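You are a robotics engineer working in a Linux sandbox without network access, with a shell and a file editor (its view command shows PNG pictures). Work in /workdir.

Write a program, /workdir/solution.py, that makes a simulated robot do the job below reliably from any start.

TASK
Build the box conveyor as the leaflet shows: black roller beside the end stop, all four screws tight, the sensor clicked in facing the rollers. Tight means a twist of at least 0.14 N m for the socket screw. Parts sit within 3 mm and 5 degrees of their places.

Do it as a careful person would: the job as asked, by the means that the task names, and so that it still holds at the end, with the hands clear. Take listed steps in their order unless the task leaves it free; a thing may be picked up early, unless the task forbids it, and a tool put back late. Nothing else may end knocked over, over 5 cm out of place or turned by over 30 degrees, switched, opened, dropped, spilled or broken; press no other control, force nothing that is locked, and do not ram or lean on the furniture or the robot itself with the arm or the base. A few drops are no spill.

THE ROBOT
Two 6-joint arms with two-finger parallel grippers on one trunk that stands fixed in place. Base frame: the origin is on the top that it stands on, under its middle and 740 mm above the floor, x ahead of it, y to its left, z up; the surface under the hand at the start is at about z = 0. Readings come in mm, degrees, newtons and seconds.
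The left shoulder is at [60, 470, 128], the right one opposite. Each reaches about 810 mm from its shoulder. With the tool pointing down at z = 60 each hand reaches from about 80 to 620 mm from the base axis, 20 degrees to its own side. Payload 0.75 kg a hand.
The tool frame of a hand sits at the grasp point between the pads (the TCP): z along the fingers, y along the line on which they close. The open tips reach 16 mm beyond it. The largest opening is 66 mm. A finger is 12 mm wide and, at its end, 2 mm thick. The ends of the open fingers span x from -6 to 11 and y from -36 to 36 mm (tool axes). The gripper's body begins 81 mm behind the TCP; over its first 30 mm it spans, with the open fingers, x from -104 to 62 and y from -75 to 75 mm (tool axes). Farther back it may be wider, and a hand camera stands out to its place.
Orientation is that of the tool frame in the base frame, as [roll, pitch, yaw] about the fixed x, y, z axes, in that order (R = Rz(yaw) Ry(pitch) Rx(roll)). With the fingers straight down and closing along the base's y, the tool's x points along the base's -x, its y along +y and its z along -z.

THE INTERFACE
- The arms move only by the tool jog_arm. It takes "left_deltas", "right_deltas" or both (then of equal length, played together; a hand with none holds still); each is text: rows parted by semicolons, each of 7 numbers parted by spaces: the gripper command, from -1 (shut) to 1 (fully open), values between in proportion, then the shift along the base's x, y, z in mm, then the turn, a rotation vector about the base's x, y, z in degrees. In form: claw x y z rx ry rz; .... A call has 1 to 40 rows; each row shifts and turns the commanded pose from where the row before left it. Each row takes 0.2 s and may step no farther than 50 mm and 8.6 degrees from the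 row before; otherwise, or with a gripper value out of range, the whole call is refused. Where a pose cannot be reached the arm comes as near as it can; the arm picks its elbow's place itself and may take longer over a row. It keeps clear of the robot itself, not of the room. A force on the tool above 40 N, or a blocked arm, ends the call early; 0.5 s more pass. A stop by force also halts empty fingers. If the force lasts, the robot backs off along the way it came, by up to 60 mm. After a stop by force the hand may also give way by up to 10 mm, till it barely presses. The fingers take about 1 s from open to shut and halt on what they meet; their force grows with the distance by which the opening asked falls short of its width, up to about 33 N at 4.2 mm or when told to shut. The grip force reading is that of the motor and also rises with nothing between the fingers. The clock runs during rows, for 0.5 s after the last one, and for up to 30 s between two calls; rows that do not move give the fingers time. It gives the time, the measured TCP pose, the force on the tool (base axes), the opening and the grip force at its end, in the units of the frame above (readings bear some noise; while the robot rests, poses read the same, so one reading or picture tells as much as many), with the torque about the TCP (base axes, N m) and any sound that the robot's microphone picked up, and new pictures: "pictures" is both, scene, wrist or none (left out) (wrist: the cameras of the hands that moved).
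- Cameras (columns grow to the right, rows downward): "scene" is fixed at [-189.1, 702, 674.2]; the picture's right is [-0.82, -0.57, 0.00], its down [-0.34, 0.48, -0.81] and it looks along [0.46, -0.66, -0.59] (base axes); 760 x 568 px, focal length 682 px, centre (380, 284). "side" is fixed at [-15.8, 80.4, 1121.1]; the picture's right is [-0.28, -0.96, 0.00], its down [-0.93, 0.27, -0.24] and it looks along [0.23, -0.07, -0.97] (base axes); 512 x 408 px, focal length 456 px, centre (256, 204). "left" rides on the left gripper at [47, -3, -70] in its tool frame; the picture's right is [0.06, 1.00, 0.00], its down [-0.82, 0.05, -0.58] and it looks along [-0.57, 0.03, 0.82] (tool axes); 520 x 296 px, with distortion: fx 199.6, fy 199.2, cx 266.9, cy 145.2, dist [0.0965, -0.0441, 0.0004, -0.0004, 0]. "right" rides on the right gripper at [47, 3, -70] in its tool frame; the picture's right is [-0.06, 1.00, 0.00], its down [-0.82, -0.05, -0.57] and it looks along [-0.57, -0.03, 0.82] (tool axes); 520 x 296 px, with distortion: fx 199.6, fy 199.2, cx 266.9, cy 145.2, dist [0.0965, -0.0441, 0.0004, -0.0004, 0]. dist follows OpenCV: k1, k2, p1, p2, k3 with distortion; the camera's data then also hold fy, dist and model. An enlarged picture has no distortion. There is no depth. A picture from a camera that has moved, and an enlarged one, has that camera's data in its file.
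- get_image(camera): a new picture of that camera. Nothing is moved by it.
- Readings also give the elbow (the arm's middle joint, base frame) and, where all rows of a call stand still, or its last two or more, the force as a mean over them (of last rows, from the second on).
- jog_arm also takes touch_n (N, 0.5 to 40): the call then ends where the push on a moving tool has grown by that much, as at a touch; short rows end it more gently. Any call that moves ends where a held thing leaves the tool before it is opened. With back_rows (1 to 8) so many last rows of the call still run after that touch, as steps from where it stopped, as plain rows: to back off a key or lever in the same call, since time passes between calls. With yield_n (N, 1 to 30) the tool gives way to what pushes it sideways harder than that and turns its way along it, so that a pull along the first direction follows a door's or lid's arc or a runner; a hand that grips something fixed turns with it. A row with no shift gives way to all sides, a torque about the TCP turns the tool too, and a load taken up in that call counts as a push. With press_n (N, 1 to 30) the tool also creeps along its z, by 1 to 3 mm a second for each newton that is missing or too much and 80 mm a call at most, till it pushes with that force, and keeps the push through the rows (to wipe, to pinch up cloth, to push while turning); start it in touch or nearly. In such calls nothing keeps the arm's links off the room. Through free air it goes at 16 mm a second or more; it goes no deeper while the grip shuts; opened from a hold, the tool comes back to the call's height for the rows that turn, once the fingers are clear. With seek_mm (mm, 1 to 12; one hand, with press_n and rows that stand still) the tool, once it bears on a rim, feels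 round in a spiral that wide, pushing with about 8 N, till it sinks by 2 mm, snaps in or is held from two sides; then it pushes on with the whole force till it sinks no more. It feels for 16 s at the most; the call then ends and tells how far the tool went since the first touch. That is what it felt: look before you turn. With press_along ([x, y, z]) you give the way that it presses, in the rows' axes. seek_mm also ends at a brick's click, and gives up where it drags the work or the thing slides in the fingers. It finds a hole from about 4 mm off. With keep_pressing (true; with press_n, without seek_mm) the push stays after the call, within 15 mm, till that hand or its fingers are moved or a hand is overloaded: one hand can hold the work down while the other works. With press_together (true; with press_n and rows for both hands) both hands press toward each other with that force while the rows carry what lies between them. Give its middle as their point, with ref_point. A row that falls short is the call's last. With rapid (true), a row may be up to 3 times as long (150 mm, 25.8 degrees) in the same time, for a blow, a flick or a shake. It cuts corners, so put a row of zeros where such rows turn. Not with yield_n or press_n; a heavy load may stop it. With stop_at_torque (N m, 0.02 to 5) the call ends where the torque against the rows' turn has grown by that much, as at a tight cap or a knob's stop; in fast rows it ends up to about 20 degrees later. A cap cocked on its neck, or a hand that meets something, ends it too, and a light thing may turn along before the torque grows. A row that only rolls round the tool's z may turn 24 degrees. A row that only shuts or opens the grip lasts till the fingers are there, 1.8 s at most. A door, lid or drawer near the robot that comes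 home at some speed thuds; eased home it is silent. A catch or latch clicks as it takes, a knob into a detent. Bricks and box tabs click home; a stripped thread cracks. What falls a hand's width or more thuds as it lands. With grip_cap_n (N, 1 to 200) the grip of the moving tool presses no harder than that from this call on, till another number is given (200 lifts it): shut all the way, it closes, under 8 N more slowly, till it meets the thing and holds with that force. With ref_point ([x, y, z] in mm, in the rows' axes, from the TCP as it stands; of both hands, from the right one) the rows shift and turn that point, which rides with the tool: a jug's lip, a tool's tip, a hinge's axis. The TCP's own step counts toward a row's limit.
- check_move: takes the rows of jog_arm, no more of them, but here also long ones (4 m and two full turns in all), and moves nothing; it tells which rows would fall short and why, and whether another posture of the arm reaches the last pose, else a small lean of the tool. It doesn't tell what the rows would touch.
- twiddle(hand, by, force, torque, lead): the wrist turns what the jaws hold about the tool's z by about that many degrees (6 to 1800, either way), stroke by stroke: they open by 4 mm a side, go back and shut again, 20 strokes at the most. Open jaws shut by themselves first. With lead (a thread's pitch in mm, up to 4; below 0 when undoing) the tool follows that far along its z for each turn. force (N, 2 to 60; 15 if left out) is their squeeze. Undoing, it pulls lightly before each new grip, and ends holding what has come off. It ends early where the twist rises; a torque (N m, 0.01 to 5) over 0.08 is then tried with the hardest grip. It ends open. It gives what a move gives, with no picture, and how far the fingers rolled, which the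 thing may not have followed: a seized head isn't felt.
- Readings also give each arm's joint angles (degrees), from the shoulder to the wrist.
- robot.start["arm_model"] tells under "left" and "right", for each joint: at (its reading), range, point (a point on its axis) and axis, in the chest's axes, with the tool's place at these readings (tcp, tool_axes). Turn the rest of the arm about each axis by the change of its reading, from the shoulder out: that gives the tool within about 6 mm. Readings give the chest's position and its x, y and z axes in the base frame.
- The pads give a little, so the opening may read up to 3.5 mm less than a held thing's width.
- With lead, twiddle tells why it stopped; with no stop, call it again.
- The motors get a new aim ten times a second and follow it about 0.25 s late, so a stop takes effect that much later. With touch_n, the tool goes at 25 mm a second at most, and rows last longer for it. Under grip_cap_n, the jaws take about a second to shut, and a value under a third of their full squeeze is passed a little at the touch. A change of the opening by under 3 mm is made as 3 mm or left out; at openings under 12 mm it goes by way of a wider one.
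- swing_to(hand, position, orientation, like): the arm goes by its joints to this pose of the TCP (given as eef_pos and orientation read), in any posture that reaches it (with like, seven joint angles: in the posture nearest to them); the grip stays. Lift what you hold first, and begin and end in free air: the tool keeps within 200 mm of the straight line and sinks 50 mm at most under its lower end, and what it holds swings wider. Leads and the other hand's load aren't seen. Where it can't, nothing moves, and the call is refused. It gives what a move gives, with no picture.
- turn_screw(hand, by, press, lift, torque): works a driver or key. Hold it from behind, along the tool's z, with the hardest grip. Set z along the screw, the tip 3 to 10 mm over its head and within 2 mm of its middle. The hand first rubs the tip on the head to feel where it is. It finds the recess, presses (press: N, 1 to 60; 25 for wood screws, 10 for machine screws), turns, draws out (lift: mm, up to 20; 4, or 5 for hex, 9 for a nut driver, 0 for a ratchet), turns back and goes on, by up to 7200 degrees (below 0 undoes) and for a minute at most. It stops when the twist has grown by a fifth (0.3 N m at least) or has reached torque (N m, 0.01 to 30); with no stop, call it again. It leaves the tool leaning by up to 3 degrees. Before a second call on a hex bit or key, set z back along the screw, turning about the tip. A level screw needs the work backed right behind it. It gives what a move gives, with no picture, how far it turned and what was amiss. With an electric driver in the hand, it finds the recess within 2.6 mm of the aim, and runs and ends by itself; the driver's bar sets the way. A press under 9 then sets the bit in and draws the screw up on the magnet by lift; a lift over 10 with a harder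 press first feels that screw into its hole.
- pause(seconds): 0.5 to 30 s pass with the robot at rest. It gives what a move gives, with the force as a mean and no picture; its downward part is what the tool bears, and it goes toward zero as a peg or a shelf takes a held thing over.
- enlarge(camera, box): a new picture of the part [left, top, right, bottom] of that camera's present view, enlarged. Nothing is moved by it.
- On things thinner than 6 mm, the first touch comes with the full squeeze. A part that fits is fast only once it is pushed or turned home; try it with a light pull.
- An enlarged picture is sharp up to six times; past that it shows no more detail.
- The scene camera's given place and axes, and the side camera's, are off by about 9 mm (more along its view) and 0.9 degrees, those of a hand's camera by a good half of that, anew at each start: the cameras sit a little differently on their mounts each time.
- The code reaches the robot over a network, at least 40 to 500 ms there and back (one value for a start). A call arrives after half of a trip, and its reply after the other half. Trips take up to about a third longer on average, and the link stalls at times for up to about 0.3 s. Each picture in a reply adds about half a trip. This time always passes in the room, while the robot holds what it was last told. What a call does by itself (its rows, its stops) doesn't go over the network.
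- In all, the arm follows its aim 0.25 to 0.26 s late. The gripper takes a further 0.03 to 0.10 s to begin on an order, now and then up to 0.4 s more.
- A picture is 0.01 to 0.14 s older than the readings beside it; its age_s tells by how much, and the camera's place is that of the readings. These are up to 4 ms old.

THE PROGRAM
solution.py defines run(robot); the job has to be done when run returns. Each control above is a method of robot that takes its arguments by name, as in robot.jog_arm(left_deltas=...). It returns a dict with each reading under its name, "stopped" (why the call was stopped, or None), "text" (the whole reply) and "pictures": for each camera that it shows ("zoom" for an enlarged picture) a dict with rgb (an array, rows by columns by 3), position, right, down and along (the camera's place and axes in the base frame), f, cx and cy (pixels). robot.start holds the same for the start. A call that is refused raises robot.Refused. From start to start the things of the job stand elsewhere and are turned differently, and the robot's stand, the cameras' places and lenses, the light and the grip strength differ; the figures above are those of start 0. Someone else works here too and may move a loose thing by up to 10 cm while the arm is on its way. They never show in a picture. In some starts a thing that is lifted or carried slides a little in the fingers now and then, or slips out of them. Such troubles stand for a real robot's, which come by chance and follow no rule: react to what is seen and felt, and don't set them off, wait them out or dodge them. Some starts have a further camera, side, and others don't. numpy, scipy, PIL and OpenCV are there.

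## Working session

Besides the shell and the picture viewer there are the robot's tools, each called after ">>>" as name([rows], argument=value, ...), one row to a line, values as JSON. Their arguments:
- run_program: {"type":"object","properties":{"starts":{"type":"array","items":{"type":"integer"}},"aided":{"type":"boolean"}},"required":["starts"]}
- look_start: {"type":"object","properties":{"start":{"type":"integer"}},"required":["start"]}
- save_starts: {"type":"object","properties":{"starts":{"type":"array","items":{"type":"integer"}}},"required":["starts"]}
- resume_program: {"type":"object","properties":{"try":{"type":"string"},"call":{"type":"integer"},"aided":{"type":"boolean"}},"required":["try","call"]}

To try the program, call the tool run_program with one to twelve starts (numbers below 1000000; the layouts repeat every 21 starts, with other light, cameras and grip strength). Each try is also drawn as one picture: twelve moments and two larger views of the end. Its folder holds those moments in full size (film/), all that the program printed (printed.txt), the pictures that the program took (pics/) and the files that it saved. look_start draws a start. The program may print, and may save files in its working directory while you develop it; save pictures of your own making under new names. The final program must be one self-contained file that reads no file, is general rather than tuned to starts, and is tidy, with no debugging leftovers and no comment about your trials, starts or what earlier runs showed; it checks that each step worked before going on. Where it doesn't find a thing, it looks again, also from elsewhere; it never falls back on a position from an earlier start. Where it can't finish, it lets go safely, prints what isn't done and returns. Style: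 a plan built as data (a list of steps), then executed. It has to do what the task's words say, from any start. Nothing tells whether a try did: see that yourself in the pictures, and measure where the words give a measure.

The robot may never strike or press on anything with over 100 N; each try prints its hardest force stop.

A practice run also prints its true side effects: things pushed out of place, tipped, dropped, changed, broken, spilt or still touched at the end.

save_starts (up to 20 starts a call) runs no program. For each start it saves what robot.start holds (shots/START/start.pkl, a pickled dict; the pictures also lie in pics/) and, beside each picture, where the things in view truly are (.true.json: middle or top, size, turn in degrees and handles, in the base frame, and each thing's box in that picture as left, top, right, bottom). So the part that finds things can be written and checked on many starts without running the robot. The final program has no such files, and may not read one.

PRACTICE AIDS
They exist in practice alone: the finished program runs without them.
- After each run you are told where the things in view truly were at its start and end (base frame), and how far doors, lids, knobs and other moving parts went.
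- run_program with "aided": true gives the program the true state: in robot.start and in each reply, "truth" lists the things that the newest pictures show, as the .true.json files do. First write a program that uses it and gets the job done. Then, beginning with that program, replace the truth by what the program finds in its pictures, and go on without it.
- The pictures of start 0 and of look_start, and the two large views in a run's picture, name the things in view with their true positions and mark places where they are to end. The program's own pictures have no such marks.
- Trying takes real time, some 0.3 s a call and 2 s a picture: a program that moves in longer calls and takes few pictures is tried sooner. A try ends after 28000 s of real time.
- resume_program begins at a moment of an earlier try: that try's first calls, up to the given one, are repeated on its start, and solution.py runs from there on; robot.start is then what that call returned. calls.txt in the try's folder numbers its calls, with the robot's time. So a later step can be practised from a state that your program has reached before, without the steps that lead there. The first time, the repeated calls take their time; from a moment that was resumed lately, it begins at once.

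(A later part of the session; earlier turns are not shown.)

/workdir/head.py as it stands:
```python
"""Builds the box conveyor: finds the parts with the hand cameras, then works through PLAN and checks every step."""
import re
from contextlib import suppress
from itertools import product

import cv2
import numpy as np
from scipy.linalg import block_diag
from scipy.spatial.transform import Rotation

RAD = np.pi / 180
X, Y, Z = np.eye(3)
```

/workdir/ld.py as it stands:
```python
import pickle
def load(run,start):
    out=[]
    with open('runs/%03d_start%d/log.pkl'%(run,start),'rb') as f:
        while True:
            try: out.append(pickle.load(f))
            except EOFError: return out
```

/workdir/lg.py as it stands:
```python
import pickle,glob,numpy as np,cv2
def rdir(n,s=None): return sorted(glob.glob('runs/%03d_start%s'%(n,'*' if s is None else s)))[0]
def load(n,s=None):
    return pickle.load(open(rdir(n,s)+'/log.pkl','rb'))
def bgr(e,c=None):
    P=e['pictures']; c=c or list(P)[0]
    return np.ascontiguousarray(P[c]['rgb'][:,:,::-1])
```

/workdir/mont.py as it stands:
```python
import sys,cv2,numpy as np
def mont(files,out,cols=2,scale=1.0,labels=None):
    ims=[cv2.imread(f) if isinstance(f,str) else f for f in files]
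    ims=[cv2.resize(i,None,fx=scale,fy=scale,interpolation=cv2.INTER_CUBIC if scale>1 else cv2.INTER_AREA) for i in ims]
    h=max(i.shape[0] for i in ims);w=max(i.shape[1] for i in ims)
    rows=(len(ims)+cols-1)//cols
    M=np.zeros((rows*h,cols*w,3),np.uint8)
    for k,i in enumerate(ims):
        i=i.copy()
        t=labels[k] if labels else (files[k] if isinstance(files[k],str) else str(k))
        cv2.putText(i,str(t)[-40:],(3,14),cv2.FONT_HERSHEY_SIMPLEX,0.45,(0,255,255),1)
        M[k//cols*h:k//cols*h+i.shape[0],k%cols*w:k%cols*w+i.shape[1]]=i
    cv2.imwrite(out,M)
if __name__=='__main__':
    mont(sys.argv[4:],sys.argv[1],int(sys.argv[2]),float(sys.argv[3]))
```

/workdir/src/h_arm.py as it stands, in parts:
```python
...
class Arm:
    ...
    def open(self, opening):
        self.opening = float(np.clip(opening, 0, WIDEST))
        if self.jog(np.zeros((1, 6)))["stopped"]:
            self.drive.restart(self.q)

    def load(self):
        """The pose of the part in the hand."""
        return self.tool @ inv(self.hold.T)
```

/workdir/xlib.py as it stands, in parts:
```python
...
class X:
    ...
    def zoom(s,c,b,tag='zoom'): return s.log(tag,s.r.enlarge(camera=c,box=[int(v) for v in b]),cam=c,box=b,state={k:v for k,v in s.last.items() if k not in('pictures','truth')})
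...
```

>>> run_program(starts=[104,117,123,119,120,107,122,110], aided=false)

```text
start 104: the program ran to its end; ended at 1443 s after 1284 calls; force stops 1, the hardest at 40 N; side effects: none; picture: runs/049_start104/film.png
truly, at the start (base frame, mm): steel roller middle [404.0, 521.0, 14.0], turned -109.0 degrees; steel roller middle [280.0, 377.0, 22.0], turned -104.0 degrees; steel roller middle [269.0, 330.0, 22.0], turned -104.0 degrees; steel roller middle [257.0, 283.0, 22.0], turned -104.0 degrees; steel roller middle [489.0, 384.0, 14.0], turned 81.0 degrees; steel roller middle [470.0, 288.0, 22.0], turned -91.0 degrees; brake roller middle [469.0, 240.0, 22.0], turned -91.0 degrees; guide rail middle [430.0, 26.0, 19.0], turned -87.0 degrees; guide rail middle [490.0, 29.0, 19.0], turned -87.0 degrees; end stop middle [430.0, -269.0, 16.0], turned 33.0 degrees; socket screw middle [327.0, -231.0, 5.0], turned 98.0 degrees; socket screw middle [134.0, -325.0, 5.0], turned -109.0 degrees; socket screw middle [186.0, -306.0, 18.0], turned -87.0 degrees; socket screw middle [188.0, -344.0, 18.0], turned -87.0 degrees; box sensor middle [321.0, -359.0, 11.0], turned 54.0 degrees; roller rest middle [274.0, 353.0, 14.0], turned -104.0 degrees
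truly, at the end (base frame, mm): steel roller middle [302.0, -65.0, 40.0], turned -90.0 degrees; steel roller middle [303.0, 85.0, 40.0], turned -90.0 degrees; steel roller middle [304.0, 135.0, 40.0], turned -90.0 degrees; steel roller middle [303.0, -15.0, 40.0], turned 90.0 degrees; steel roller middle [304.0, 185.0, 40.0], turned -90.0 degrees; steel roller middle [303.0, 35.0, 40.0], turned -90.0 degrees; brake roller middle [302.0, -115.0, 40.0], turned -90.0 degrees; guide rail middle [234.0, 35.0, 57.0], turned -90.0 degrees; guide rail middle [372.0, 35.0, 57.0], turned -90.0 degrees; end stop middle [303.0, -155.0, 56.0], turned 90.0 degrees; socket screw middle [234.0, 160.0, 58.0], turned -111.0 degrees; socket screw middle [372.0, 160.0, 58.0], turned -152.0 degrees; socket screw middle [372.0, -90.0, 58.0], turned 69.0 degrees; socket screw middle [234.0, -90.0, 58.0], turned 121.0 degrees; box sensor middle [399.0, 10.0, 66.0], turned -90.0 degrees; roller rest middle [470.0, 290.0, 14.0], turned -91.0 degrees
click in the sensor: the left arm was stopped: stopped in row 3 (left hand): the force on the tool passed its limit at 40 N (the readings are from after the stop); the commanded pose is now the measured one
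The conveyor is built.

start 117: the program ran to its end; ended at 1531 s after 1225 calls; force stops 0; side effects: none; picture: runs/049_start117/film.png
truly, at the start (base frame, mm): steel roller middle [312.0, 476.0, 14.0], turned 62.0 degrees; steel roller middle [280.0, 307.0, 22.0], turned -90.0 degrees; steel roller middle [280.0, 259.0, 22.0], turned -90.0 degrees; steel roller middle [280.0, 211.0, 22.0], turned -90.0 degrees; steel roller middle [457.0, 378.0, 22.0], turned -84.0 degrees; steel roller middle [462.0, 330.0, 22.0], turned -84.0 degrees; brake roller middle [467.0, 283.0, 22.0], turned -84.0 degrees; guide rail middle [169.0, -13.0, 7.0], turned 100.0 degrees; guide rail middle [505.0, 30.0, 19.0], turned -96.0 degrees; end stop middle [410.0, -256.0, 16.0], turned 56.0 degrees; socket screw middle [173.0, -263.0, 18.0], turned -78.0 degrees; socket screw middle [180.0, -300.0, 18.0], turned -78.0 degrees; socket screw middle [346.0, -348.0, 5.0], turned -102.0 degrees; socket screw middle [196.0, -374.0, 18.0], turned -78.0 degrees; box sensor middle [282.0, -354.0, 11.0], turned 25.0 degrees; roller rest middle [280.0, 283.0, 14.0], turned -90.0 degrees
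truly, at the end (base frame, mm): steel roller middle [303.0, -115.0, 40.0], turned 90.0 degrees; steel roller middle [302.0, -15.0, 40.0], turned -90.0 degrees; steel roller middle [303.0, 85.0, 40.0], turned -90.0 degrees; steel roller middle [304.0, 35.0, 40.0], turned -90.0 degrees; steel roller middle [303.0, -65.0, 40.0], turned -90.0 degrees; steel roller middle [303.0, 135.0, 40.0], turned -90.0 degrees; brake roller middle [303.0, -165.0, 40.0], turned 90.0 degrees; guide rail middle [372.0, -15.0, 57.0], turned 90.0 degrees; guide rail middle [234.0, -15.0, 57.0], turned -90.0 degrees; end stop middle [303.0, -205.0, 56.0], turned -90.0 degrees; socket screw middle [372.0, -140.0, 58.0], turned 177.0 degrees; socket screw middle [372.0, 110.0, 58.0], turned -36.0 degrees; socket screw middle [234.0, 110.0, 58.0], turned -178.0 degrees; socket screw middle [234.0, -140.0, 58.0], turned -2.0 degrees; box sensor middle [399.0, -40.0, 66.0], turned -90.0 degrees; roller rest middle [462.0, 331.0, 14.0], turned -84.0 degrees
set the sensor: the sensor is not where it was
The conveyor is built.

start 123: the program ran to its end; ended at 1880 s after 1410 calls; force stops 2, the hardest at 40 N; side effects: none; picture: runs/049_start123/film.png
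truly, at the start (base frame, mm): steel roller middle [260.0, 418.0, 14.0], turned -125.0 degrees; steel roller middle [256.0, 259.0, 22.0], turned -89.0 degrees; steel roller middle [256.0, 211.0, 22.0], turned -89.0 degrees; steel roller middle [257.0, 163.0, 22.0], turned -89.0 degrees; steel roller middle [543.0, 299.0, 22.0], turned -114.0 degrees; steel roller middle [523.0, 255.0, 22.0], turned -114.0 degrees; brake roller middle [474.0, 142.0, 14.0], turned -129.0 degrees; guide rail middle [466.0, -70.0, 19.0], turned -90.0 degrees; guide rail middle [526.0, -70.0, 19.0], turned -90.0 degrees; end stop middle [456.0, -293.0, 16.0], turned -76.0 degrees; socket screw middle [286.0, -417.0, 18.0], turned -84.0 degrees; socket screw middle [212.0, -531.0, 5.0], turned 61.0 degrees; socket screw middle [294.0, -493.0, 18.0], turned -84.0 degrees; box sensor middle [537.0, -408.0, 11.0], turned -46.0 degrees; roller rest middle [256.0, 235.0, 14.0], turned -89.0 degrees; roller rest middle [523.0, 255.0, 14.0], turned -114.0 degrees
truly, at the end (base frame, mm): steel roller middle [302.0, -165.0, 40.0], turned -90.0 degrees; steel roller middle [302.0, 85.0, 40.0], turned -90.0 degrees; steel roller middle [302.0, 35.0, 40.0], turned -90.0 degrees; steel roller middle [302.0, -65.0, 40.0], turned 90.0 degrees; steel roller middle [303.0, -15.0, 40.0], turned -90.0 degrees; steel roller middle [304.0, -115.0, 40.0], turned -90.0 degrees; brake roller middle [302.0, -215.0, 40.0], turned 90.0 degrees; guide rail middle [372.0, -65.0, 57.0], turned 90.0 degrees; guide rail middle [234.0, -65.0, 57.0], turned -90.0 degrees; end stop middle [303.0, -255.0, 56.0], turned -90.0 degrees; socket screw middle [234.0, -190.0, 58.0], turned -43.0 degrees; socket screw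 middle [372.0, -190.0, 58.0], turned 166.0 degrees; socket screw middle [372.0, 60.0, 58.0], turned 52.0 degrees; box sensor middle [399.0, -90.0, 66.0], turned -90.0 degrees; hex driver middle [299.0, -534.0, 65.0], turned -84.0 degrees; screw holder middle [290.0, -457.0, 21.0], turned -84.0 degrees
seat rail 1: the left arm was stopped: stopped in row 4 (left hand): the force on the tool passed its limit at 40 N (the readings are from after the stop); the commanded pose is now the measured one
seat rail 1: the left arm was stopped: stopped in row 4 (left hand): the force on the tool passed its limit at 40 N (the readings are from after the stop); the commanded pose is now the measured one
The conveyor is built.

start 119: the program ran to its end; ended at 1920 s after 1361 calls; force stops 1, the hardest at 40 N; side effects: none; picture: runs/049_start119/film.png
truly, at the start (base frame, mm): steel roller middle [231.0, 452.0, 14.0], turned -63.0 degrees; steel roller middle [261.0, 291.0, 22.0], turned -79.0 degrees; steel roller middle [270.0, 244.0, 22.0], turned -79.0 degrees; steel roller middle [279.0, 196.0, 22.0], turned -79.0 degrees; steel roller middle [471.0, 375.0, 22.0], turned -96.0 degrees; steel roller middle [466.0, 327.0, 22.0], turned -96.0 degrees; brake roller middle [461.0, 279.0, 22.0], turned -96.0 degrees; guide rail middle [453.0, -33.0, 19.0], turned -81.0 degrees; guide rail middle [518.0, -76.0, 19.0], turned -87.0 degrees; end stop middle [427.0, -285.0, 16.0], turned -147.0 degrees; socket screw middle [293.0, -241.0, 18.0], turned -87.0 degrees; socket screw middle [330.0, -265.0, 11.0], turned -31.0 degrees; socket screw middle [177.0, -399.0, 5.0], turned -170.0 degrees; socket screw middle [215.0, -505.0, 5.0], turned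 -175.0 degrees; box sensor middle [416.0, -385.0, 11.0], turned 42.0 degrees; roller rest middle [266.0, 267.0, 14.0], turned -79.0 degrees
truly, at the end (base frame, mm): steel roller middle [304.0, -115.0, 40.0], turned 90.0 degrees; steel roller middle [303.0, 85.0, 40.0], turned 90.0 degrees; steel roller middle [304.0, 35.0, 40.0], turned -90.0 degrees; steel roller middle [302.0, -65.0, 40.0], turned 90.0 degrees; steel roller middle [303.0, -15.0, 40.0], turned -90.0 degrees; steel roller middle [304.0, 135.0, 40.0], turned -90.0 degrees; brake roller middle [303.0, -165.0, 40.0], turned 90.0 degrees; guide rail middle [234.0, -15.0, 57.0], turned -90.0 degrees; guide rail middle [372.0, -15.0, 57.0], turned 90.0 degrees; end stop middle [303.0, -205.0, 56.0], turned -90.0 degrees; socket screw middle [372.0, -140.0, 58.0], turned 21.0 degrees; socket screw middle [234.0, 110.0, 58.0], turned -80.0 degrees; socket screw middle [234.0, -140.0, 58.0], turned 174.0 degrees; socket screw middle [372.0, 110.0, 58.0], turned -118.0 degrees; box sensor middle [399.0, -40.0, 66.0], turned -90.0 degrees; hex driver middle [301.0, -397.0, 65.0], turned -85.0 degrees
click in the sensor: the right arm was stopped: stopped in row 3 (right hand): the force on the tool passed its limit at 40 N (the readings are from after the stop); the commanded pose is now the measured one
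The conveyor is built.

start 120: the program ran to its end; ended at 1850 s after 1388 calls; force stops 0; side effects: none; picture: runs/049_start120/film.png
truly, at the start (base frame, mm): steel roller middle [217.0, 466.0, 14.0], turned 106.0 degrees; steel roller middle [234.0, 332.0, 22.0], turned -90.0 degrees; steel roller middle [234.0, 284.0, 22.0], turned -90.0 degrees; steel roller middle [232.0, 204.0, 19.0], turned 49.0 degrees; steel roller middle [415.0, 423.0, 17.0], turned 67.0 degrees; steel roller middle [442.0, 331.0, 22.0], turned -83.0 degrees; brake roller middle [448.0, 284.0, 22.0], turned -83.0 degrees; guide rail middle [443.0, -19.0, 19.0], turned -86.0 degrees; guide rail middle [512.0, -117.0, 19.0], turned -83.0 degrees; end stop middle [371.0, -294.0, 16.0], turned -6.0 degrees; socket screw middle [163.0, -276.0, 18.0], turned -70.0 degrees; socket screw middle [176.0, -311.0, 18.0], turned -70.0 degrees; socket screw middle [189.0, -347.0, 18.0], turned -70.0 degrees; socket screw middle [246.0, -514.0, 5.0], turned -111.0 degrees; box sensor middle [448.0, -463.0, 11.0], turned 80.0 degrees; hex driver middle [217.0, -420.0, 65.0], turned -69.0 degrees
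truly, at the end (base frame, mm): steel roller middle [304.0, 85.0, 40.0], turned 90.0 degrees; steel roller middle [302.0, -15.0, 40.0], turned -90.0 degrees; steel roller middle [302.0, 35.0, 40.0], turned -90.0 degrees; steel roller middle [302.0, -115.0, 40.0], turned 90.0 degrees; steel roller middle [303.0, -65.0, 40.0], turned -90.0 degrees; steel roller middle [304.0, 135.0, 40.0], turned -90.0 degrees; brake roller middle [303.0, -165.0, 40.0], turned 90.0 degrees; guide rail middle [234.0, -15.0, 57.0], turned -90.0 degrees; guide rail middle [372.0, -15.0, 57.0], turned -90.0 degrees; end stop middle [303.0, -205.0, 56.0], turned 90.0 degrees; socket screw middle [372.0, -140.0, 58.0], turned -14.0 degrees; socket screw middle [372.0, 110.0, 58.0], turned 23.0 degrees; socket screw middle [234.0, -140.0, 58.0], turned -84.0 degrees; socket screw middle [234.0, 110.0, 58.0], turned -112.0 degrees; box sensor middle [399.0, -40.0, 66.0], turned -91.0 degrees; roller rest middle [442.0, 332.0, 14.0], turned -83.0 degrees
The conveyor is built.

start 107: the program ran to its end; ended at 1734 s after 1374 calls; force stops 0; side effects: none; picture: runs/049_start107/film.png
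truly, at the start (base frame, mm): steel roller middle [442.0, 415.0, 14.0], turned -109.0 degrees; steel roller middle [216.0, 295.0, 22.0], turned -84.0 degrees; steel roller middle [221.0, 247.0, 22.0], turned -84.0 degrees; steel roller middle [226.0, 200.0, 22.0], turned -84.0 degrees; steel roller middle [462.0, 302.0, 22.0], turned -110.0 degrees; steel roller middle [445.0, 257.0, 22.0], turned -110.0 degrees; brake roller middle [429.0, 212.0, 22.0], turned -110.0 degrees; guide rail middle [449.0, -28.0, 19.0], turned -98.0 degrees; guide rail middle [521.0, -34.0, 19.0], turned -92.0 degrees; end stop middle [469.0, -256.0, 16.0], turned -86.0 degrees; socket screw middle [310.0, -387.0, 18.0], turned -102.0 degrees; socket screw middle [302.0, -424.0, 18.0], turned -102.0 degrees; socket screw middle [199.0, -409.0, 5.0], turned 126.0 degrees; socket screw middle [213.0, -556.0, 5.0], turned 161.0 degrees; box sensor middle [479.0, -429.0, 11.0], turned 168.0 degrees; rail rest middle [491.0, -33.0, 6.0], turned -92.0 degrees
truly, at the end (base frame, mm): steel roller middle [304.0, -115.0, 40.0], turned 90.0 degrees; steel roller middle [302.0, 35.0, 40.0], turned 90.0 degrees; steel roller middle [303.0, 85.0, 40.0], turned 90.0 degrees; steel roller middle [303.0, -165.0, 40.0], turned -90.0 degrees; steel roller middle [302.0, -65.0, 40.0], turned -90.0 degrees; steel roller middle [303.0, -15.0, 40.0], turned -90.0 degrees; brake roller middle [302.0, -215.0, 40.0], turned 90.0 degrees; guide rail middle [372.0, -65.0, 57.0], turned -90.0 degrees; guide rail middle [234.0, -65.0, 57.0], turned -90.0 degrees; end stop middle [303.0, -255.0, 56.0], turned 90.0 degrees; socket screw middle [372.0, -190.0, 58.0], turned 135.0 degrees; socket screw middle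 [372.0, 60.0, 58.0], turned -35.0 degrees; socket screw middle [234.0, -190.0, 58.0], turned -163.0 degrees; socket screw middle [234.0, 60.0, 58.0], turned 162.0 degrees; box sensor middle [399.0, -90.0, 66.0], turned -90.0 degrees; hex driver middle [294.0, -509.0, 65.0], turned -103.0 degrees
set screw 3: the right hand cannot get there
set screw 3: the right hand cannot get there
set screw 4: the right hand cannot get there
set screw 4: the right hand cannot get there
set screw 4: the right hand cannot get there
set screw 4: the right hand cannot get there
set screw 4: the right hand cannot get there
The conveyor is built.

start 122: the program ran to its end; ended at 1942 s after 1331 calls; force stops 0; side effects: none; picture: runs/049_start122/film.png
truly, at the start (base frame, mm): steel roller middle [342.0, 487.0, 14.0], turned 45.0 degrees; steel roller middle [280.0, 334.0, 22.0], turned -90.0 degrees; steel roller middle [280.0, 286.0, 22.0], turned -90.0 degrees; steel roller middle [280.0, 238.0, 22.0], turned -90.0 degrees; steel roller middle [507.0, 366.0, 22.0], turned -117.0 degrees; steel roller middle [485.0, 323.0, 22.0], turned -117.0 degrees; brake roller middle [463.0, 280.0, 22.0], turned -117.0 degrees; guide rail middle [187.0, 33.0, 7.0], turned 96.0 degrees; guide rail middle [497.0, -25.0, 19.0], turned -92.0 degrees; end stop middle [409.0, -228.0, 16.0], turned -28.0 degrees; socket screw middle [173.0, -268.0, 18.0], turned -70.0 degrees; socket screw middle [185.0, -304.0, 18.0], turned -70.0 degrees; socket screw middle [198.0, -340.0, 18.0], turned -70.0 degrees; socket screw middle [197.0, -510.0, 5.0], turned 103.0 degrees; box sensor middle [499.0, -324.0, 11.0], turned 27.0 degrees; roller rest middle [280.0, 310.0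, 14.0], turned -90.0 degrees
truly, at the end (base frame, mm): steel roller middle [303.0, -115.0, 40.0], turned 90.0 degrees; steel roller middle [303.0, 85.0, 40.0], turned -90.0 degrees; steel roller middle [304.0, 135.0, 40.0], turned 90.0 degrees; steel roller middle [303.0, 35.0, 40.0], turned -90.0 degrees; steel roller middle [303.0, -15.0, 40.0], turned -90.0 degrees; steel roller middle [302.0, -65.0, 40.0], turned -90.0 degrees; brake roller middle [302.0, -165.0, 40.0], turned 90.0 degrees; guide rail middle [372.0, -15.0, 57.0], turned 90.0 degrees; guide rail middle [234.0, -15.0, 57.0], turned -90.0 degrees; end stop middle [409.0, -228.0, 16.0], turned -28.0 degrees; socket screw middle [372.0, -140.0, 58.0], turned -170.0 degrees; socket screw middle [234.0, -140.0, 58.0], turned -105.0 degrees; socket screw middle [372.0, 110.0, 58.0], turned 35.0 degrees; socket screw middle [193.0, -470.0, 5.0], turned -90.0 degrees; box sensor middle [499.0, -324.0, 11.0], turned 27.0 degrees; roller rest middle [485.0, 323.0, 14.0], turned -118.0 degrees
seat steel roller 4: the left arm was stopped: stopped in row 4 (left hand): the held thing left the tool; the commanded pose is now the measured one
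seat the black roller: the black roller is not where it was
set screw 4: the fingers missed the screw
set screw 4: the screw is not where it was
set screw 4: no hand can get at the screw
set screw 4: no hand can get at the screw
set screw 4: no hand can get at the screw
set screw 4: no hand can get at the screw
set screw 4: no hand can get at the screw
set screw 4: no hand can get at the screw
set screw 4: no hand can get at the screw
set screw 4: no hand can get at the screw
set screw 4: no hand can get at the screw
set screw 4: no hand can get at the screw
set screw 4: no hand can get at the screw
set screw 4: the right hand cannot get there
set screw 4: no hand can get at the screw
set screw 4: no hand can get at the screw
set screw 4: no hand can get at the screw
set screw 4: no hand can get at the screw
set screw 4: no hand can get at the screw
set screw 4: no hand can get at the screw
set screw 4: no hand can get at the screw
set screw 4: no hand can get at the screw
set screw 4: no hand can get at the screw
set screw 4: no hand can get at the screw
set screw 4: no hand can get at the screw
set screw 4: no hand can get at the screw
set screw 4: no hand can get at the screw
set screw 4: no hand can get at the screw
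set screw 4: no hand can get at the screw
set screw 4: no hand can get at the screw
set screw 4: no hand can get at the screw
set screw 4: no hand can get at the screw
set screw 4: no hand can get at the screw
set screw 4: no hand can get at the screw
set screw 4: no hand can get at the screw
set screw 4: no hand can get at the screw
set screw 4: no hand can get at the screw
set screw 4: no hand can get at the screw
set screw 4: no hand can get at the screw
Not done: set screw 4, tighten screw 4, seat the end stop, set the sensor, click in the sensor, take the hands away

start 110: the program ran to its end; ended at 1745 s after 1248 calls; force stops 0; side effects: none; picture: runs/049_start110/film.png
truly, at the start (base frame, mm): steel roller middle [366.0, 495.0, 14.0], turned 81.0 degrees; steel roller middle [253.0, 325.0, 22.0], turned -93.0 degrees; steel roller middle [250.0, 277.0, 22.0], turned -93.0 degrees; steel roller middle [248.0, 229.0, 22.0], turned -93.0 degrees; steel roller middle [430.0, 294.0, 22.0], turned -102.0 degrees; steel roller middle [420.0, 247.0, 22.0], turned -102.0 degrees; brake roller middle [410.0, 200.0, 22.0], turned -102.0 degrees; guide rail middle [458.0, -49.0, 19.0], turned -88.0 degrees; guide rail middle [518.0, -46.0, 19.0], turned -88.0 degrees; end stop middle [294.0, -313.0, 16.0], turned -87.0 degrees; socket screw middle [168.0, -176.0, 18.0], turned -86.0 degrees; socket screw middle [171.0, -213.0, 18.0], turned -86.0 degrees; socket screw middle [282.0, -408.0, 5.0], turned 151.0 degrees; socket screw middle [276.0, -505.0, 5.0], turned 2.0 degrees; box sensor middle [382.0, -375.0, 11.0], turned 96.0 degrees; roller rest middle [420.0, 247.0, 14.0], turned -102.0 degrees
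truly, at the end (base frame, mm): steel roller middle [304.0, -115.0, 40.0], turned -90.0 degrees; steel roller middle [302.0, 35.0, 40.0], turned 90.0 degrees; steel roller middle [303.0, -15.0, 40.0], turned 90.0 degrees; steel roller middle [304.0, -65.0, 40.0], turned 90.0 degrees; steel roller middle [302.0, 135.0, 40.0], turned -90.0 degrees; steel roller middle [304.0, 85.0, 40.0], turned -90.0 degrees; brake roller middle [303.0, -165.0, 40.0], turned 90.0 degrees; guide rail middle [372.0, -15.0, 57.0], turned -90.0 degrees; guide rail middle [234.0, -15.0, 57.0], turned -90.0 degrees; end stop middle [303.0, -205.0, 56.0], turned -90.0 degrees; socket screw middle [372.0, -140.0, 58.0], turned -24.0 degrees; socket screw middle [234.0, -140.0, 58.0], turned -107.0 degrees; box sensor middle [399.0, -40.0, 66.0], turned -90.0 degrees; roller rest middle [420.0, 248.0, 14.0], turned -102.0 degrees; hex driver middle [180.0, -331.0, 65.0], turned -86.0 degrees; tape measure middle [688.0, -495.0, 33.0], turned -110.0 degrees
seat steel roller 2: the left arm was stopped: stopped in row 1 (left hand): the held thing left the tool; the commanded pose is now the measured one
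The conveyor is built.
```

View /workdir/runs/049_start122/film.png

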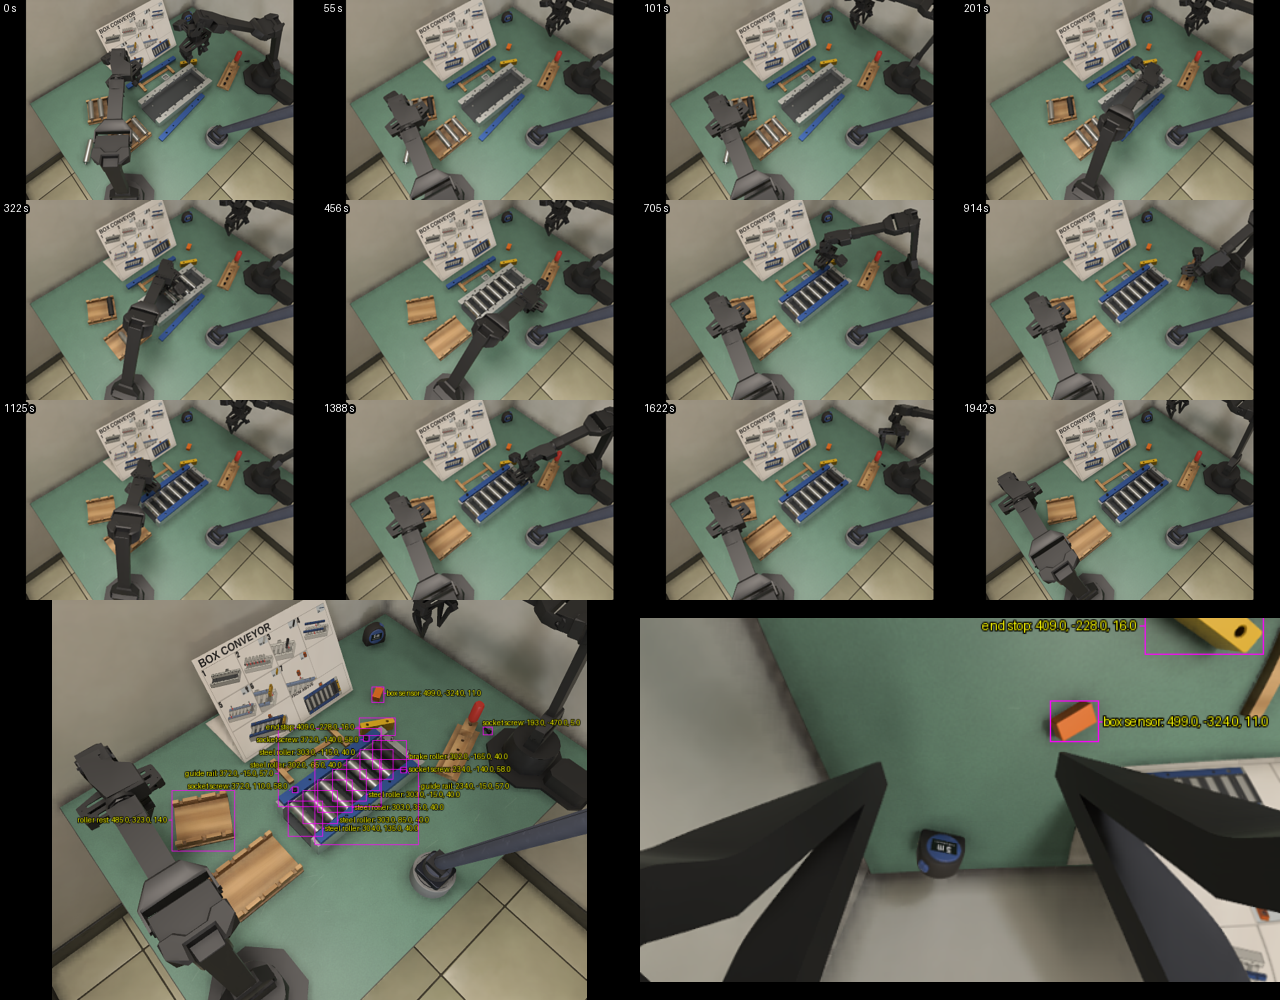

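View /workdir/runs/049_start110/film.png

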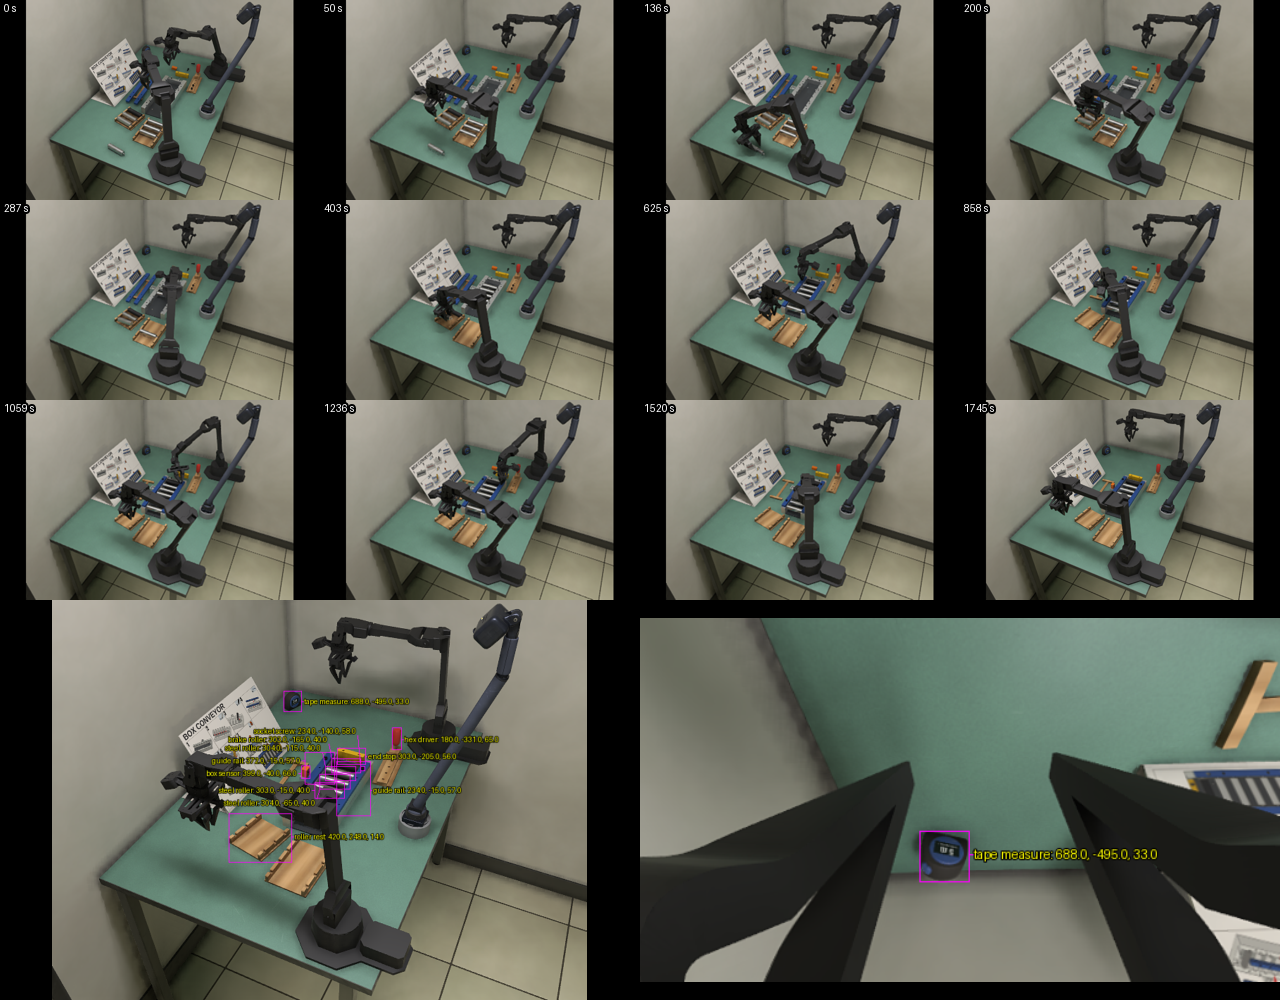

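```bash
cd /workdir; ls runs/049_start122 runs/049_start122/film; ls runs/049_start122/pics | tail -30; tail -90 runs/049_start122/calls.txt | paste - - - ; cat pv.py
```

```text
runs/049_start122:
calls.txt
film
film.png
pics
printed.txt
solution.py

runs/049_start122/film:
00_0s.png
01_55s.png
02_101s.png
03_201s.png
04_322s.png
05_456s.png
06_705s.png
07_914s.png
08_1125s.png
09_1388s.png
10_1622s.png
11_1942s.png
938_zoom.json
938_zoom.png
940_zoom.json
940_zoom.png
941_zoom.json
941_zoom.png
947_zoom.json
947_zoom.png
948_zoom.json
948_zoom.png
952_zoom.json
952_zoom.png
953_zoom.json
953_zoom.png
956_zoom.json
956_zoom.png
957_zoom.json
957_zoom.png
963_zoom.json
963_zoom.png
964_zoom.json
964_zoom.png
977_zoom.json
977_zoom.png
978_zoom.json
978_zoom.png
989_zoom.json
989_zoom.png
990_zoom.json
990_zoom.png
1242 1779.1 s jog_arm	1243 1779.4 s enlarge	1244 1780.0 s enlarge
1245 1782.9 s jog_arm	1246 1784.6 s jog_arm	1247 1785.0 s check_move
1248 1792.7 s jog_arm	1249 1793.0 s enlarge	1250 1793.5 s enlarge
1251 1796.5 s jog_arm	1252 1798.3 s jog_arm	1253 1798.6 s check_move
1254 1801.3 s jog_arm	1255 1801.6 s enlarge	1256 1802.2 s enlarge
1257 1805.0 s jog_arm	1258 1806.8 s jog_arm	1259 1807.1 s check_move
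1260 1809.0 s jog_arm	1261 1809.3 s enlarge	1262 1809.8 s enlarge
1263 1812.8 s jog_arm	1264 1814.6 s jog_arm	1265 1815.0 s check_move
1266 1822.1 s jog_arm	1267 1822.4 s enlarge	1268 1822.9 s enlarge
1269 1825.8 s jog_arm	1270 1827.5 s jog_arm	1271 1827.9 s check_move
1272 1829.7 s jog_arm	1273 1830.0 s enlarge	1274 1830.5 s enlarge
1275 1833.4 s jog_arm	1276 1835.2 s jog_arm	1277 1835.6 s check_move
1278 1843.0 s jog_arm	1279 1843.3 s enlarge	1280 1843.8 s enlarge
1281 1846.9 s jog_arm	1282 1848.7 s jog_arm	1283 1849.1 s check_move
1284 1851.2 s jog_arm	1285 1851.6 s enlarge	1286 1852.1 s enlarge
1287 1855.0 s jog_arm	1288 1856.9 s jog_arm	1289 1857.2 s check_move
1290 1859.1 s jog_arm	1291 1859.5 s enlarge	1292 1860.0 s enlarge
1293 1863.1 s jog_arm	1294 1864.9 s jog_arm	1295 1865.3 s check_move
1296 1872.4 s jog_arm	1297 1872.7 s enlarge	1298 1873.3 s enlarge
1299 1876.2 s jog_arm	1300 1878.0 s jog_arm	1301 1878.4 s check_move
1302 1885.9 s jog_arm	1303 1886.3 s enlarge	1304 1886.8 s enlarge
1305 1889.8 s jog_arm	1306 1891.5 s jog_arm	1307 1891.9 s check_move
1308 1893.9 s jog_arm	1309 1894.3 s enlarge	1310 1894.8 s enlarge
1311 1897.7 s jog_arm	1312 1899.5 s jog_arm	1313 1899.9 s check_move
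1314 1901.7 s jog_arm	1315 1902.1 s enlarge	1316 1902.6 s enlarge
1317 1905.4 s jog_arm	1318 1907.1 s jog_arm	1319 1907.6 s check_move
1320 1914.6 s jog_arm	1321 1915.0 s enlarge	1322 1915.5 s enlarge
1323 1918.4 s jog_arm	1324 1920.3 s jog_arm	1325 1920.7 s check_move
1326 1928.3 s jog_arm	1327 1928.6 s enlarge	1328 1929.2 s enlarge
1329 1932.2 s jog_arm	1330 1934.9 s jog_arm	1331 1941.6 s jog_arm
# pv.py RUN START cols width calls... : montage of logged pictures
import sys, cv2, numpy as np
from ld import load
L=load(int(sys.argv[1]),int(sys.argv[2])); cols,w=int(sys.argv[3]),int(sys.argv[4]); H=int(w*0.62)
def im(i):
    p=list(L[i][2]['pictures'].values())[0]; a=cv2.imdecode(p['rgb'],1)[:,:,::-1]
    s=min(w/a.shape[1],H/a.shape[0]); a=cv2.resize(a,None,fx=s,fy=s); a=np.pad(a,((0,H-a.shape[0]),(0,w-a.shape[1]),(0,0)))
    return cv2.putText(a.copy(),str(i),(4,16),0,.5,(0,0,255),1)
ims=[im(int(i)) for i in sys.argv[5:]]
while len(ims)%cols: ims.append(ims[0]*0)
cv2.imwrite('o.png',np.vstack([np.hstack(ims[k:k+cols]) for k in range(0,len(ims),cols)]))
```

```bash
cd /workdir && cat st.py dev.py | head -60; ls runs/042_start80/*.pkl runs/040_start59/*.pkl; grep -n "rake\|aside\|!!" runs/042_start80/notes.txt runs/040_start59/notes.txt | cut -c1-200; python3 - <<'EOF'
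import json,glob,re
# last close pictures
fs=sorted(glob.glob('/workdir/runs/049_start110/pics/*.json'),key=lambda f:int(re.findall(r'(\d+)_',f.split('/')[-1])[0]))
print(len(fs)); print(open(fs[-1]).read()[:600])
EOF
```

```text
from dev import *
import sys, __main__
def state(run,start,step):
    f=sorted(glob.glob('/workdir/runs/%03d_start%d/state%02d_*.pkl'%(run,start,step)),key=lambda n:'_end' in n)[0]
    class U(pickle.Unpickler):
        def persistent_load(s,n): return PLAN[int(n[4:])] if n.startswith('PLAN') else globals().get(n)
    return U(open(f,'rb')).load()[1]
if __name__=='__main__':
    job=state(*map(int,sys.argv[1:4]))
    for t in job.world.things: print(t.kind.name, t.T[:3,3], round(heading(t.T[:3,0])))
import glob,pickle,numpy as np,cv2,time
np.set_printoptions(precision=2,suppress=True,linewidth=200)
exec(open('/workdir/head.py').read())
for _f in sorted(glob.glob('/workdir/src/*.py')): exec(compile(open(_f).read(),_f,'exec'))
from lg import *
from mont import mont
def undist(p):
    if 'dist' not in p: return p
    K=np.array([[p['f'],0,p['cx']-.5],[0,p['fy'],p['cy']-.5],[0,0,1]]); s=1.25
    K2=np.array([[p['f']*s,0,p['cx']*s-.5],[0,p['f']*s,p['cy']*s-.5],[0,0,1]])
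    m=cv2.initUndistortRectifyMap(K,np.array(p['dist']),None,K2,(650,370),cv2.CV_32FC1)
    q=dict(p); q['rgb']=cv2.remap(p['rgb'],m[0],m[1],cv2.INTER_CUBIC,borderMode=cv2.BORDER_REPLICATE); q.update(f=p['f']*s,cx=p['cx']*s,cy=p['cy']*s); del q['dist']
    q['blind']=(m[0]<1)|(m[0]>518)|(m[1]<1)|(m[1]>294)
    return q
def draw(view,items,scale=1.5,blockers=(),img=None):
    im=cv2.resize(np.clip(view.rgb[:,:,::-1],0,255).astype(np.uint8) if img is None else img,None,fx=scale,fy=scale,interpolation=cv2.INTER_CUBIC).copy()
    for k,(shape,T) in enumerate(items):
        m=Marks(view,shape,T,2,blockers,'plain',3.0)
        for p in m.pixels: 
            x,y=np.round((p+.5)*scale-.5).astype(int); im[max(y,0):y+1,max(x,0):x+1]=[(0,0,255),(0,255,255),(255,0,255),(0,255,0),(255,255,0)][k%5]
            if scale>=1.5: im[max(y,0):y+2,max(x,0):x+2]=im[y,x]
    return im
def tool(st,h): return pose(st[h+'_eef_pos'],Rotation.from_euler('xyz',st[h+'_orientation'],degrees=True).as_matrix())
runs/040_start59/log.pkl
runs/040_start59/state01_46.pkl
runs/040_start59/state02_46.pkl
runs/040_start59/state03_80.pkl
runs/040_start59/state04_115.pkl
runs/040_start59/state05_147.pkl
runs/040_start59/state06_180.pkl
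runs/040_start59/state07_213.pkl
runs/040_start59/state08_244.pkl
runs/040_start59/state09_303.pkl
runs/040_start59/state10_333.pkl
runs/040_start59/state11_367.pkl
runs/040_start59/state12_398.pkl
runs/040_start59/state13_549.pkl
runs/040_start59/state14_580.pkl
runs/040_start59/state15_710.pkl
runs/040_start59/state16_739.pkl
runs/040_start59/state17_882.pkl
runs/040_start59/state18_940.pkl
runs/040_start59/state19_1086.pkl
runs/040_start59/state20_1122.pkl
runs/040_start59/state21_1194.pkl
runs/040_start59/state22_1211.pkl
runs/040_start59/state23_1212_end.pkl
runs/042_start80/log.pkl
runs/042_start80/state01_46.pkl
runs/042_start80/state02_46.pkl
runs/042_start80/state03_85.pkl
runs/042_start80/state04_117.pkl
runs/042_start80/state05_149.pkl
runs/042_start80/state06_181.pkl
runs/042_start80/state07_213.pkl
runs/042_start80/state08_245.pkl
runs/042_start80/state09_301.pkl
runs/042_start80/state10_331.pkl
runs/042_start80/state11_361.pkl
runs/042_start80/state12_394.pkl
runs/042_start80/state13_565.pkl
runs/042_start80/state14_595.pkl
runs/042_start80/state15_759.pkl
runs/042_start80/state16_789.pkl
runs/042_start80/state17_955.pkl
runs/042_start80/state18_1031.pkl
runs/042_start80/state19_1185.pkl
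runs/042_start80/state20_1223.pkl
runs/042_start80/state21_1289.pkl
runs/042_start80/state22_1303.pkl
runs/042_start80/state23_1304_end.pkl
runs/042_start80/notes.txt:603:968 1430s !! set screw 4: the fingers missed the screw
runs/042_start80/notes.txt:733:1190 1756s !! seat the end stop: the end stop is not where it was
runs/040_start59/notes.txt:807:1210 1769s !! click in the sensor: the right arm was stopped: stopped in row 3 (right hand): the force on the tool passed its limit at 40 N (the readings are from after 
356
{"position": [348.4, -39.3, 172.5], "right": [0.0605, 0.9961, 0.0642], "down": [0.803, -0.0868, 0.5897], "along": [0.5929, 0.0158, -0.805], "f": 192.0, "cx": 271.7, "cy": 144.1, "age_s": 0.027}
```

```bash
cd /workdir && cat > lastpics.py <<'EOF'
# lastpics.py RUN START : the last close picture of each screw hole (from the camera data), -> o.png
import json,glob,re,sys,cv2,numpy as np
d='/workdir/runs/%03d_start%d'%(int(sys.argv[1]),int(sys.argv[2]))
holes=np.array(eval(sys.argv[3]),float)
fs=sorted(glob.glob(d+'/pics/*zoom.json'),key=lambda f:int(re.findall(r'(\d+)_',f.split('/')[-1])[0]))
out=[]
for h in holes:
    best=None
    for f in fs:
        c=json.load(open(f)); im=None
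        p=np.array([c['right'],c['down'],c['along']])@(h-c['position'])
        if c['f']>600 and 60<p[2]<150 and np.hypot(p[0],p[1])<45: best=f
    im=cv2.imread(best[:-4]+'png'); im=cv2.resize(im,(480,int(480*im.shape[0]/im.shape[1]))); im=np.pad(im,((0,max(0,360-im.shape[0])),(0,0),(0,0)))[:360]
    out.append(cv2.putText(im.copy(),best.split('/')[-1][:-10]+' '+str(h[:2]),(4,16),0,.5,(0,0,255),1))
cv2.imwrite('/workdir/o.png',np.hstack(out))
EOF
python3 lastpics.py 49 110 "[(234,110,68),(372,110,68),(372,-140,68)]"; python3 st.py 42 80 17; sed -n 585,640p runs/042_start80/notes.txt | cut -c1-220
```

```text
frame [298.42 -17.08  -0.08] -90
end stop [ 401.99 -230.32   16.  ] 62
sensor [ 491.46 -327.4    12.51] 27
screw holder [ 190.91 -343.05   -0.12] -71
rail rest [463.44 -26.38   0.94] 87
roller rest [277.5  307.77   1.24] 90
roller rest [483.15 319.64   0.73] -118
screw [ 187.96 -510.95    5.74] -44
935 1382s    move r tool 226.6 -144.3 82.4 miss 0.4 -1.6 -0.9 F 2 -1 6 
937 1385s    open r 0 gap 11.7
950 1400s   stroke 24 z 81.70 gap 12.30 0.12 0.21 0.13 0.07 0.09 0.13 0.17 0.10 0.15 0.07 0.18 0.22 0.23
951 1401s    open r 21 gap 21.1
952 1402s    move r tool 226.7 -143.3 96.2 miss 0.5 0.8 -0.0 F 0 1 -10 
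955 1405s   gauge -1.27 truth [234.0, -140.0, 58.0, 0] fits fra:0.76/518/1.0 scr:0.85/65/1.0 scr:0.85/65/1.0 scr:0.55/92/1.0 scr:0.55/92/1.0
955 1405s STEP 17 set screw 4
955 1405s  plan right screw 188.0 -511.0 5.7 cost 27 tilt 31 hold 2 0 14 -90 0 -0 open 42.50 spot 90 -195 5
956 1409s    open r 42.50 gap 42.2
958 1414s    move r tool 214.9 -527.8 61.1 miss -0.6 -2.2 0.1 F 2 0 7 
960 1414s   confirm True screw 188.5 -510.7 6.0 err -8.5 -0.7 1.0 fits scr:0.72/111/1.0
961 1417s    move r tool 204.8 -522.6 40.8 miss -0.8 -2.1 -1.2 F 2 0 9 
963 1417s   confirm True screw 188.6 -510.7 6.0 err -8.4 -0.7 1.0 fits scr:0.73/114/1.0
964 1419s    move r tool 199.0 -516.8 29.2 miss -0.4 -0.2 -0.5 F 1 -2 7 
965 1420s    move r tool 194.9 -514.1 22.3 miss -0.9 0.2 -0.6 F 2 -3 8 
966 1426s    open r 0 gap 9.0
967 1428s    open r 42.50 gap 41.6
968 1430s    move r tool 211.7 -524.8 58.5 miss -2.6 1.2 -1.9 F 0 1 -11 
968 1430s !! set screw 4: the fingers missed the screw
969 1432s    move r tool 210.6 -524.3 103.9 miss -1.2 0.5 0.4 F 1 1 -11 
969 1432s  plan right screw 188.6 -510.7 6.0 cost 28 tilt 31 hold 2 0 14 -90 0 -0 open 35.50 spot 104 -167 6
970 1434s    open r 35.50 gap 35.4
972 1436s    move r tool 215.3 -526.0 61.5 miss -0.3 0.7 0.2 F 3 -1 8 
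974 1436s   confirm True screw 192.6 -504.1 6.1 err -7.4 -1.1 1.1 fits scr:0.75/112/1.0
974 1436s  plan right screw 192.6 -504.1 6.1 cost 28 tilt 22 hold 2 0 14 0 -127 127 open 42.50 spot 414 -353 6
975 1440s    open r 42.50 gap 42.5
977 1448s    move r tool 216.6 -513.6 63.9 miss -0.2 -0.9 -0.4 F 10 -4 -3 
979 1448s   confirm True screw 191.8 -502.8 6.2 err -8.2 0.2 1.2 fits scr:0.73/111/1.0
980 1451s    move r tool 208.4 -510.1 45.0 miss 0.6 -1.2 1.6 F 1 -1 8 
982 1451s   confirm True screw 191.8 -502.8 6.2 err -8.2 0.2 1.2 fits scr:0.76/112/0.9
983 1453s    move r tool 203.4 -506.8 30.0 miss 0.7 0.4 -0.1 F 1 0 8 
984 1454s    move r tool 200.5 -506.8 22.5 miss 0.6 -0.6 -0.2 F 2 0 9 
985 1459s    open r 0 gap 7.9
986 1462s    move r tool 195.9 -509.7 66.4 miss -0.8 0.7 -0.9 F 2 0 -12 
988 1462s   measure False tool 195.9 -509.7 66.4 hold 2.9 0.0 12.5 0.1 127.3 -127.3 err -12.6 -8.4 6.9 S 230.5 108.4 q -3 131 -0 73 29 scr:0.44/58/0.0 fra:0.00/0/1.0
989 1472s    move r tool 414.8 -356.8 64.2 miss 0.4 -0.2 1.2 F 2 0 6 
991 1472s   measure False tool 414.9 -356.7 64.3 hold 2.9 0.0 12.5 0.1 127.3 -127.3 err -15.6 -0.2 10.0 S 230.5 108.4 q 26 93 6 66 130 scr:0.52/84/1.0 fra:0.00/0/1.0
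992 1476s    move r tool 415.4 -357.0 26.7 miss 1.0 -0.4 0.7 F 2 0 9 
993 1477s    move r tool 415.5 -356.3 25.5 miss 1.1 0.4 10.6 F 5 0 30 
995 1480s    open r 42.50 gap 42.0
996 1482s    move r tool 416.8 -359.0 49.5 miss -0.5 -1.1 -0.4 F 1 1 -10 
997 1483s    move r tool 418.8 -360.9 70.1 miss -0.9 -0.4 -1.6 F -0 0 -11 
999 1483s   confirm True screw 427.9 -358.5 5.9 err -8.1 -3.5 0.9 fits scr:0.81/111/0.9
999 1483s  plan right screw 427.9 -358.5 5.9 cost 8 tilt 41 hold 8 0 21 -0 -140 -0 open 28 spot False
1000 1486s    open r 28 gap 28.2
1002 1498s    move r tool 386.1 -337.3 49.6 miss 2.5 -0.4 -0.5 F 1 3 7 
1004 1498s   confirm True screw 427.8 -358.8 5.7 err -8.2 -3.8 0.7 fits scr:0.83/126/1.0
1005 1501s    move r tool 395.7 -344.2 33.0 miss -1.2 -0.6 -0.1 F -1 1 7 
1007 1501s   confirm True screw 428.1 -358.7 5.6 err -7.9 -3.7 0.6 fits scr:0.83/129/0.9
1008 1504s    move r tool 405.7 -349.0 21.5 miss 0.1 -1.4 -0.5 F -9 -5 6 
1009 1505s    move r tool 405.6 -348.8 20.9 miss -0.0 -1.2 -1.0 F -7 -7 2 
1010 1506s    move r tool 405.9 -347.7 21.8 miss 0.4 -0.1 -0.1 F 0 -1 -11 
1011 1508s    move r tool 410.4 -350.0 16.8 miss 0.2 -0.0 1.1 F -8 -4 5 
1012 1509s    open r 0 gap 12.1
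1013 1511s    move r tool 410.6 -349.7 61.1 miss -0.4 0.2 -0.3 F 1 -1 -11 
1014 1518s    move r seat 0.5 -0.7 37.4 ends 0.0 -0.0 -0.0 miss -0.7 -0.6 1.3 F 3 4 6 
```

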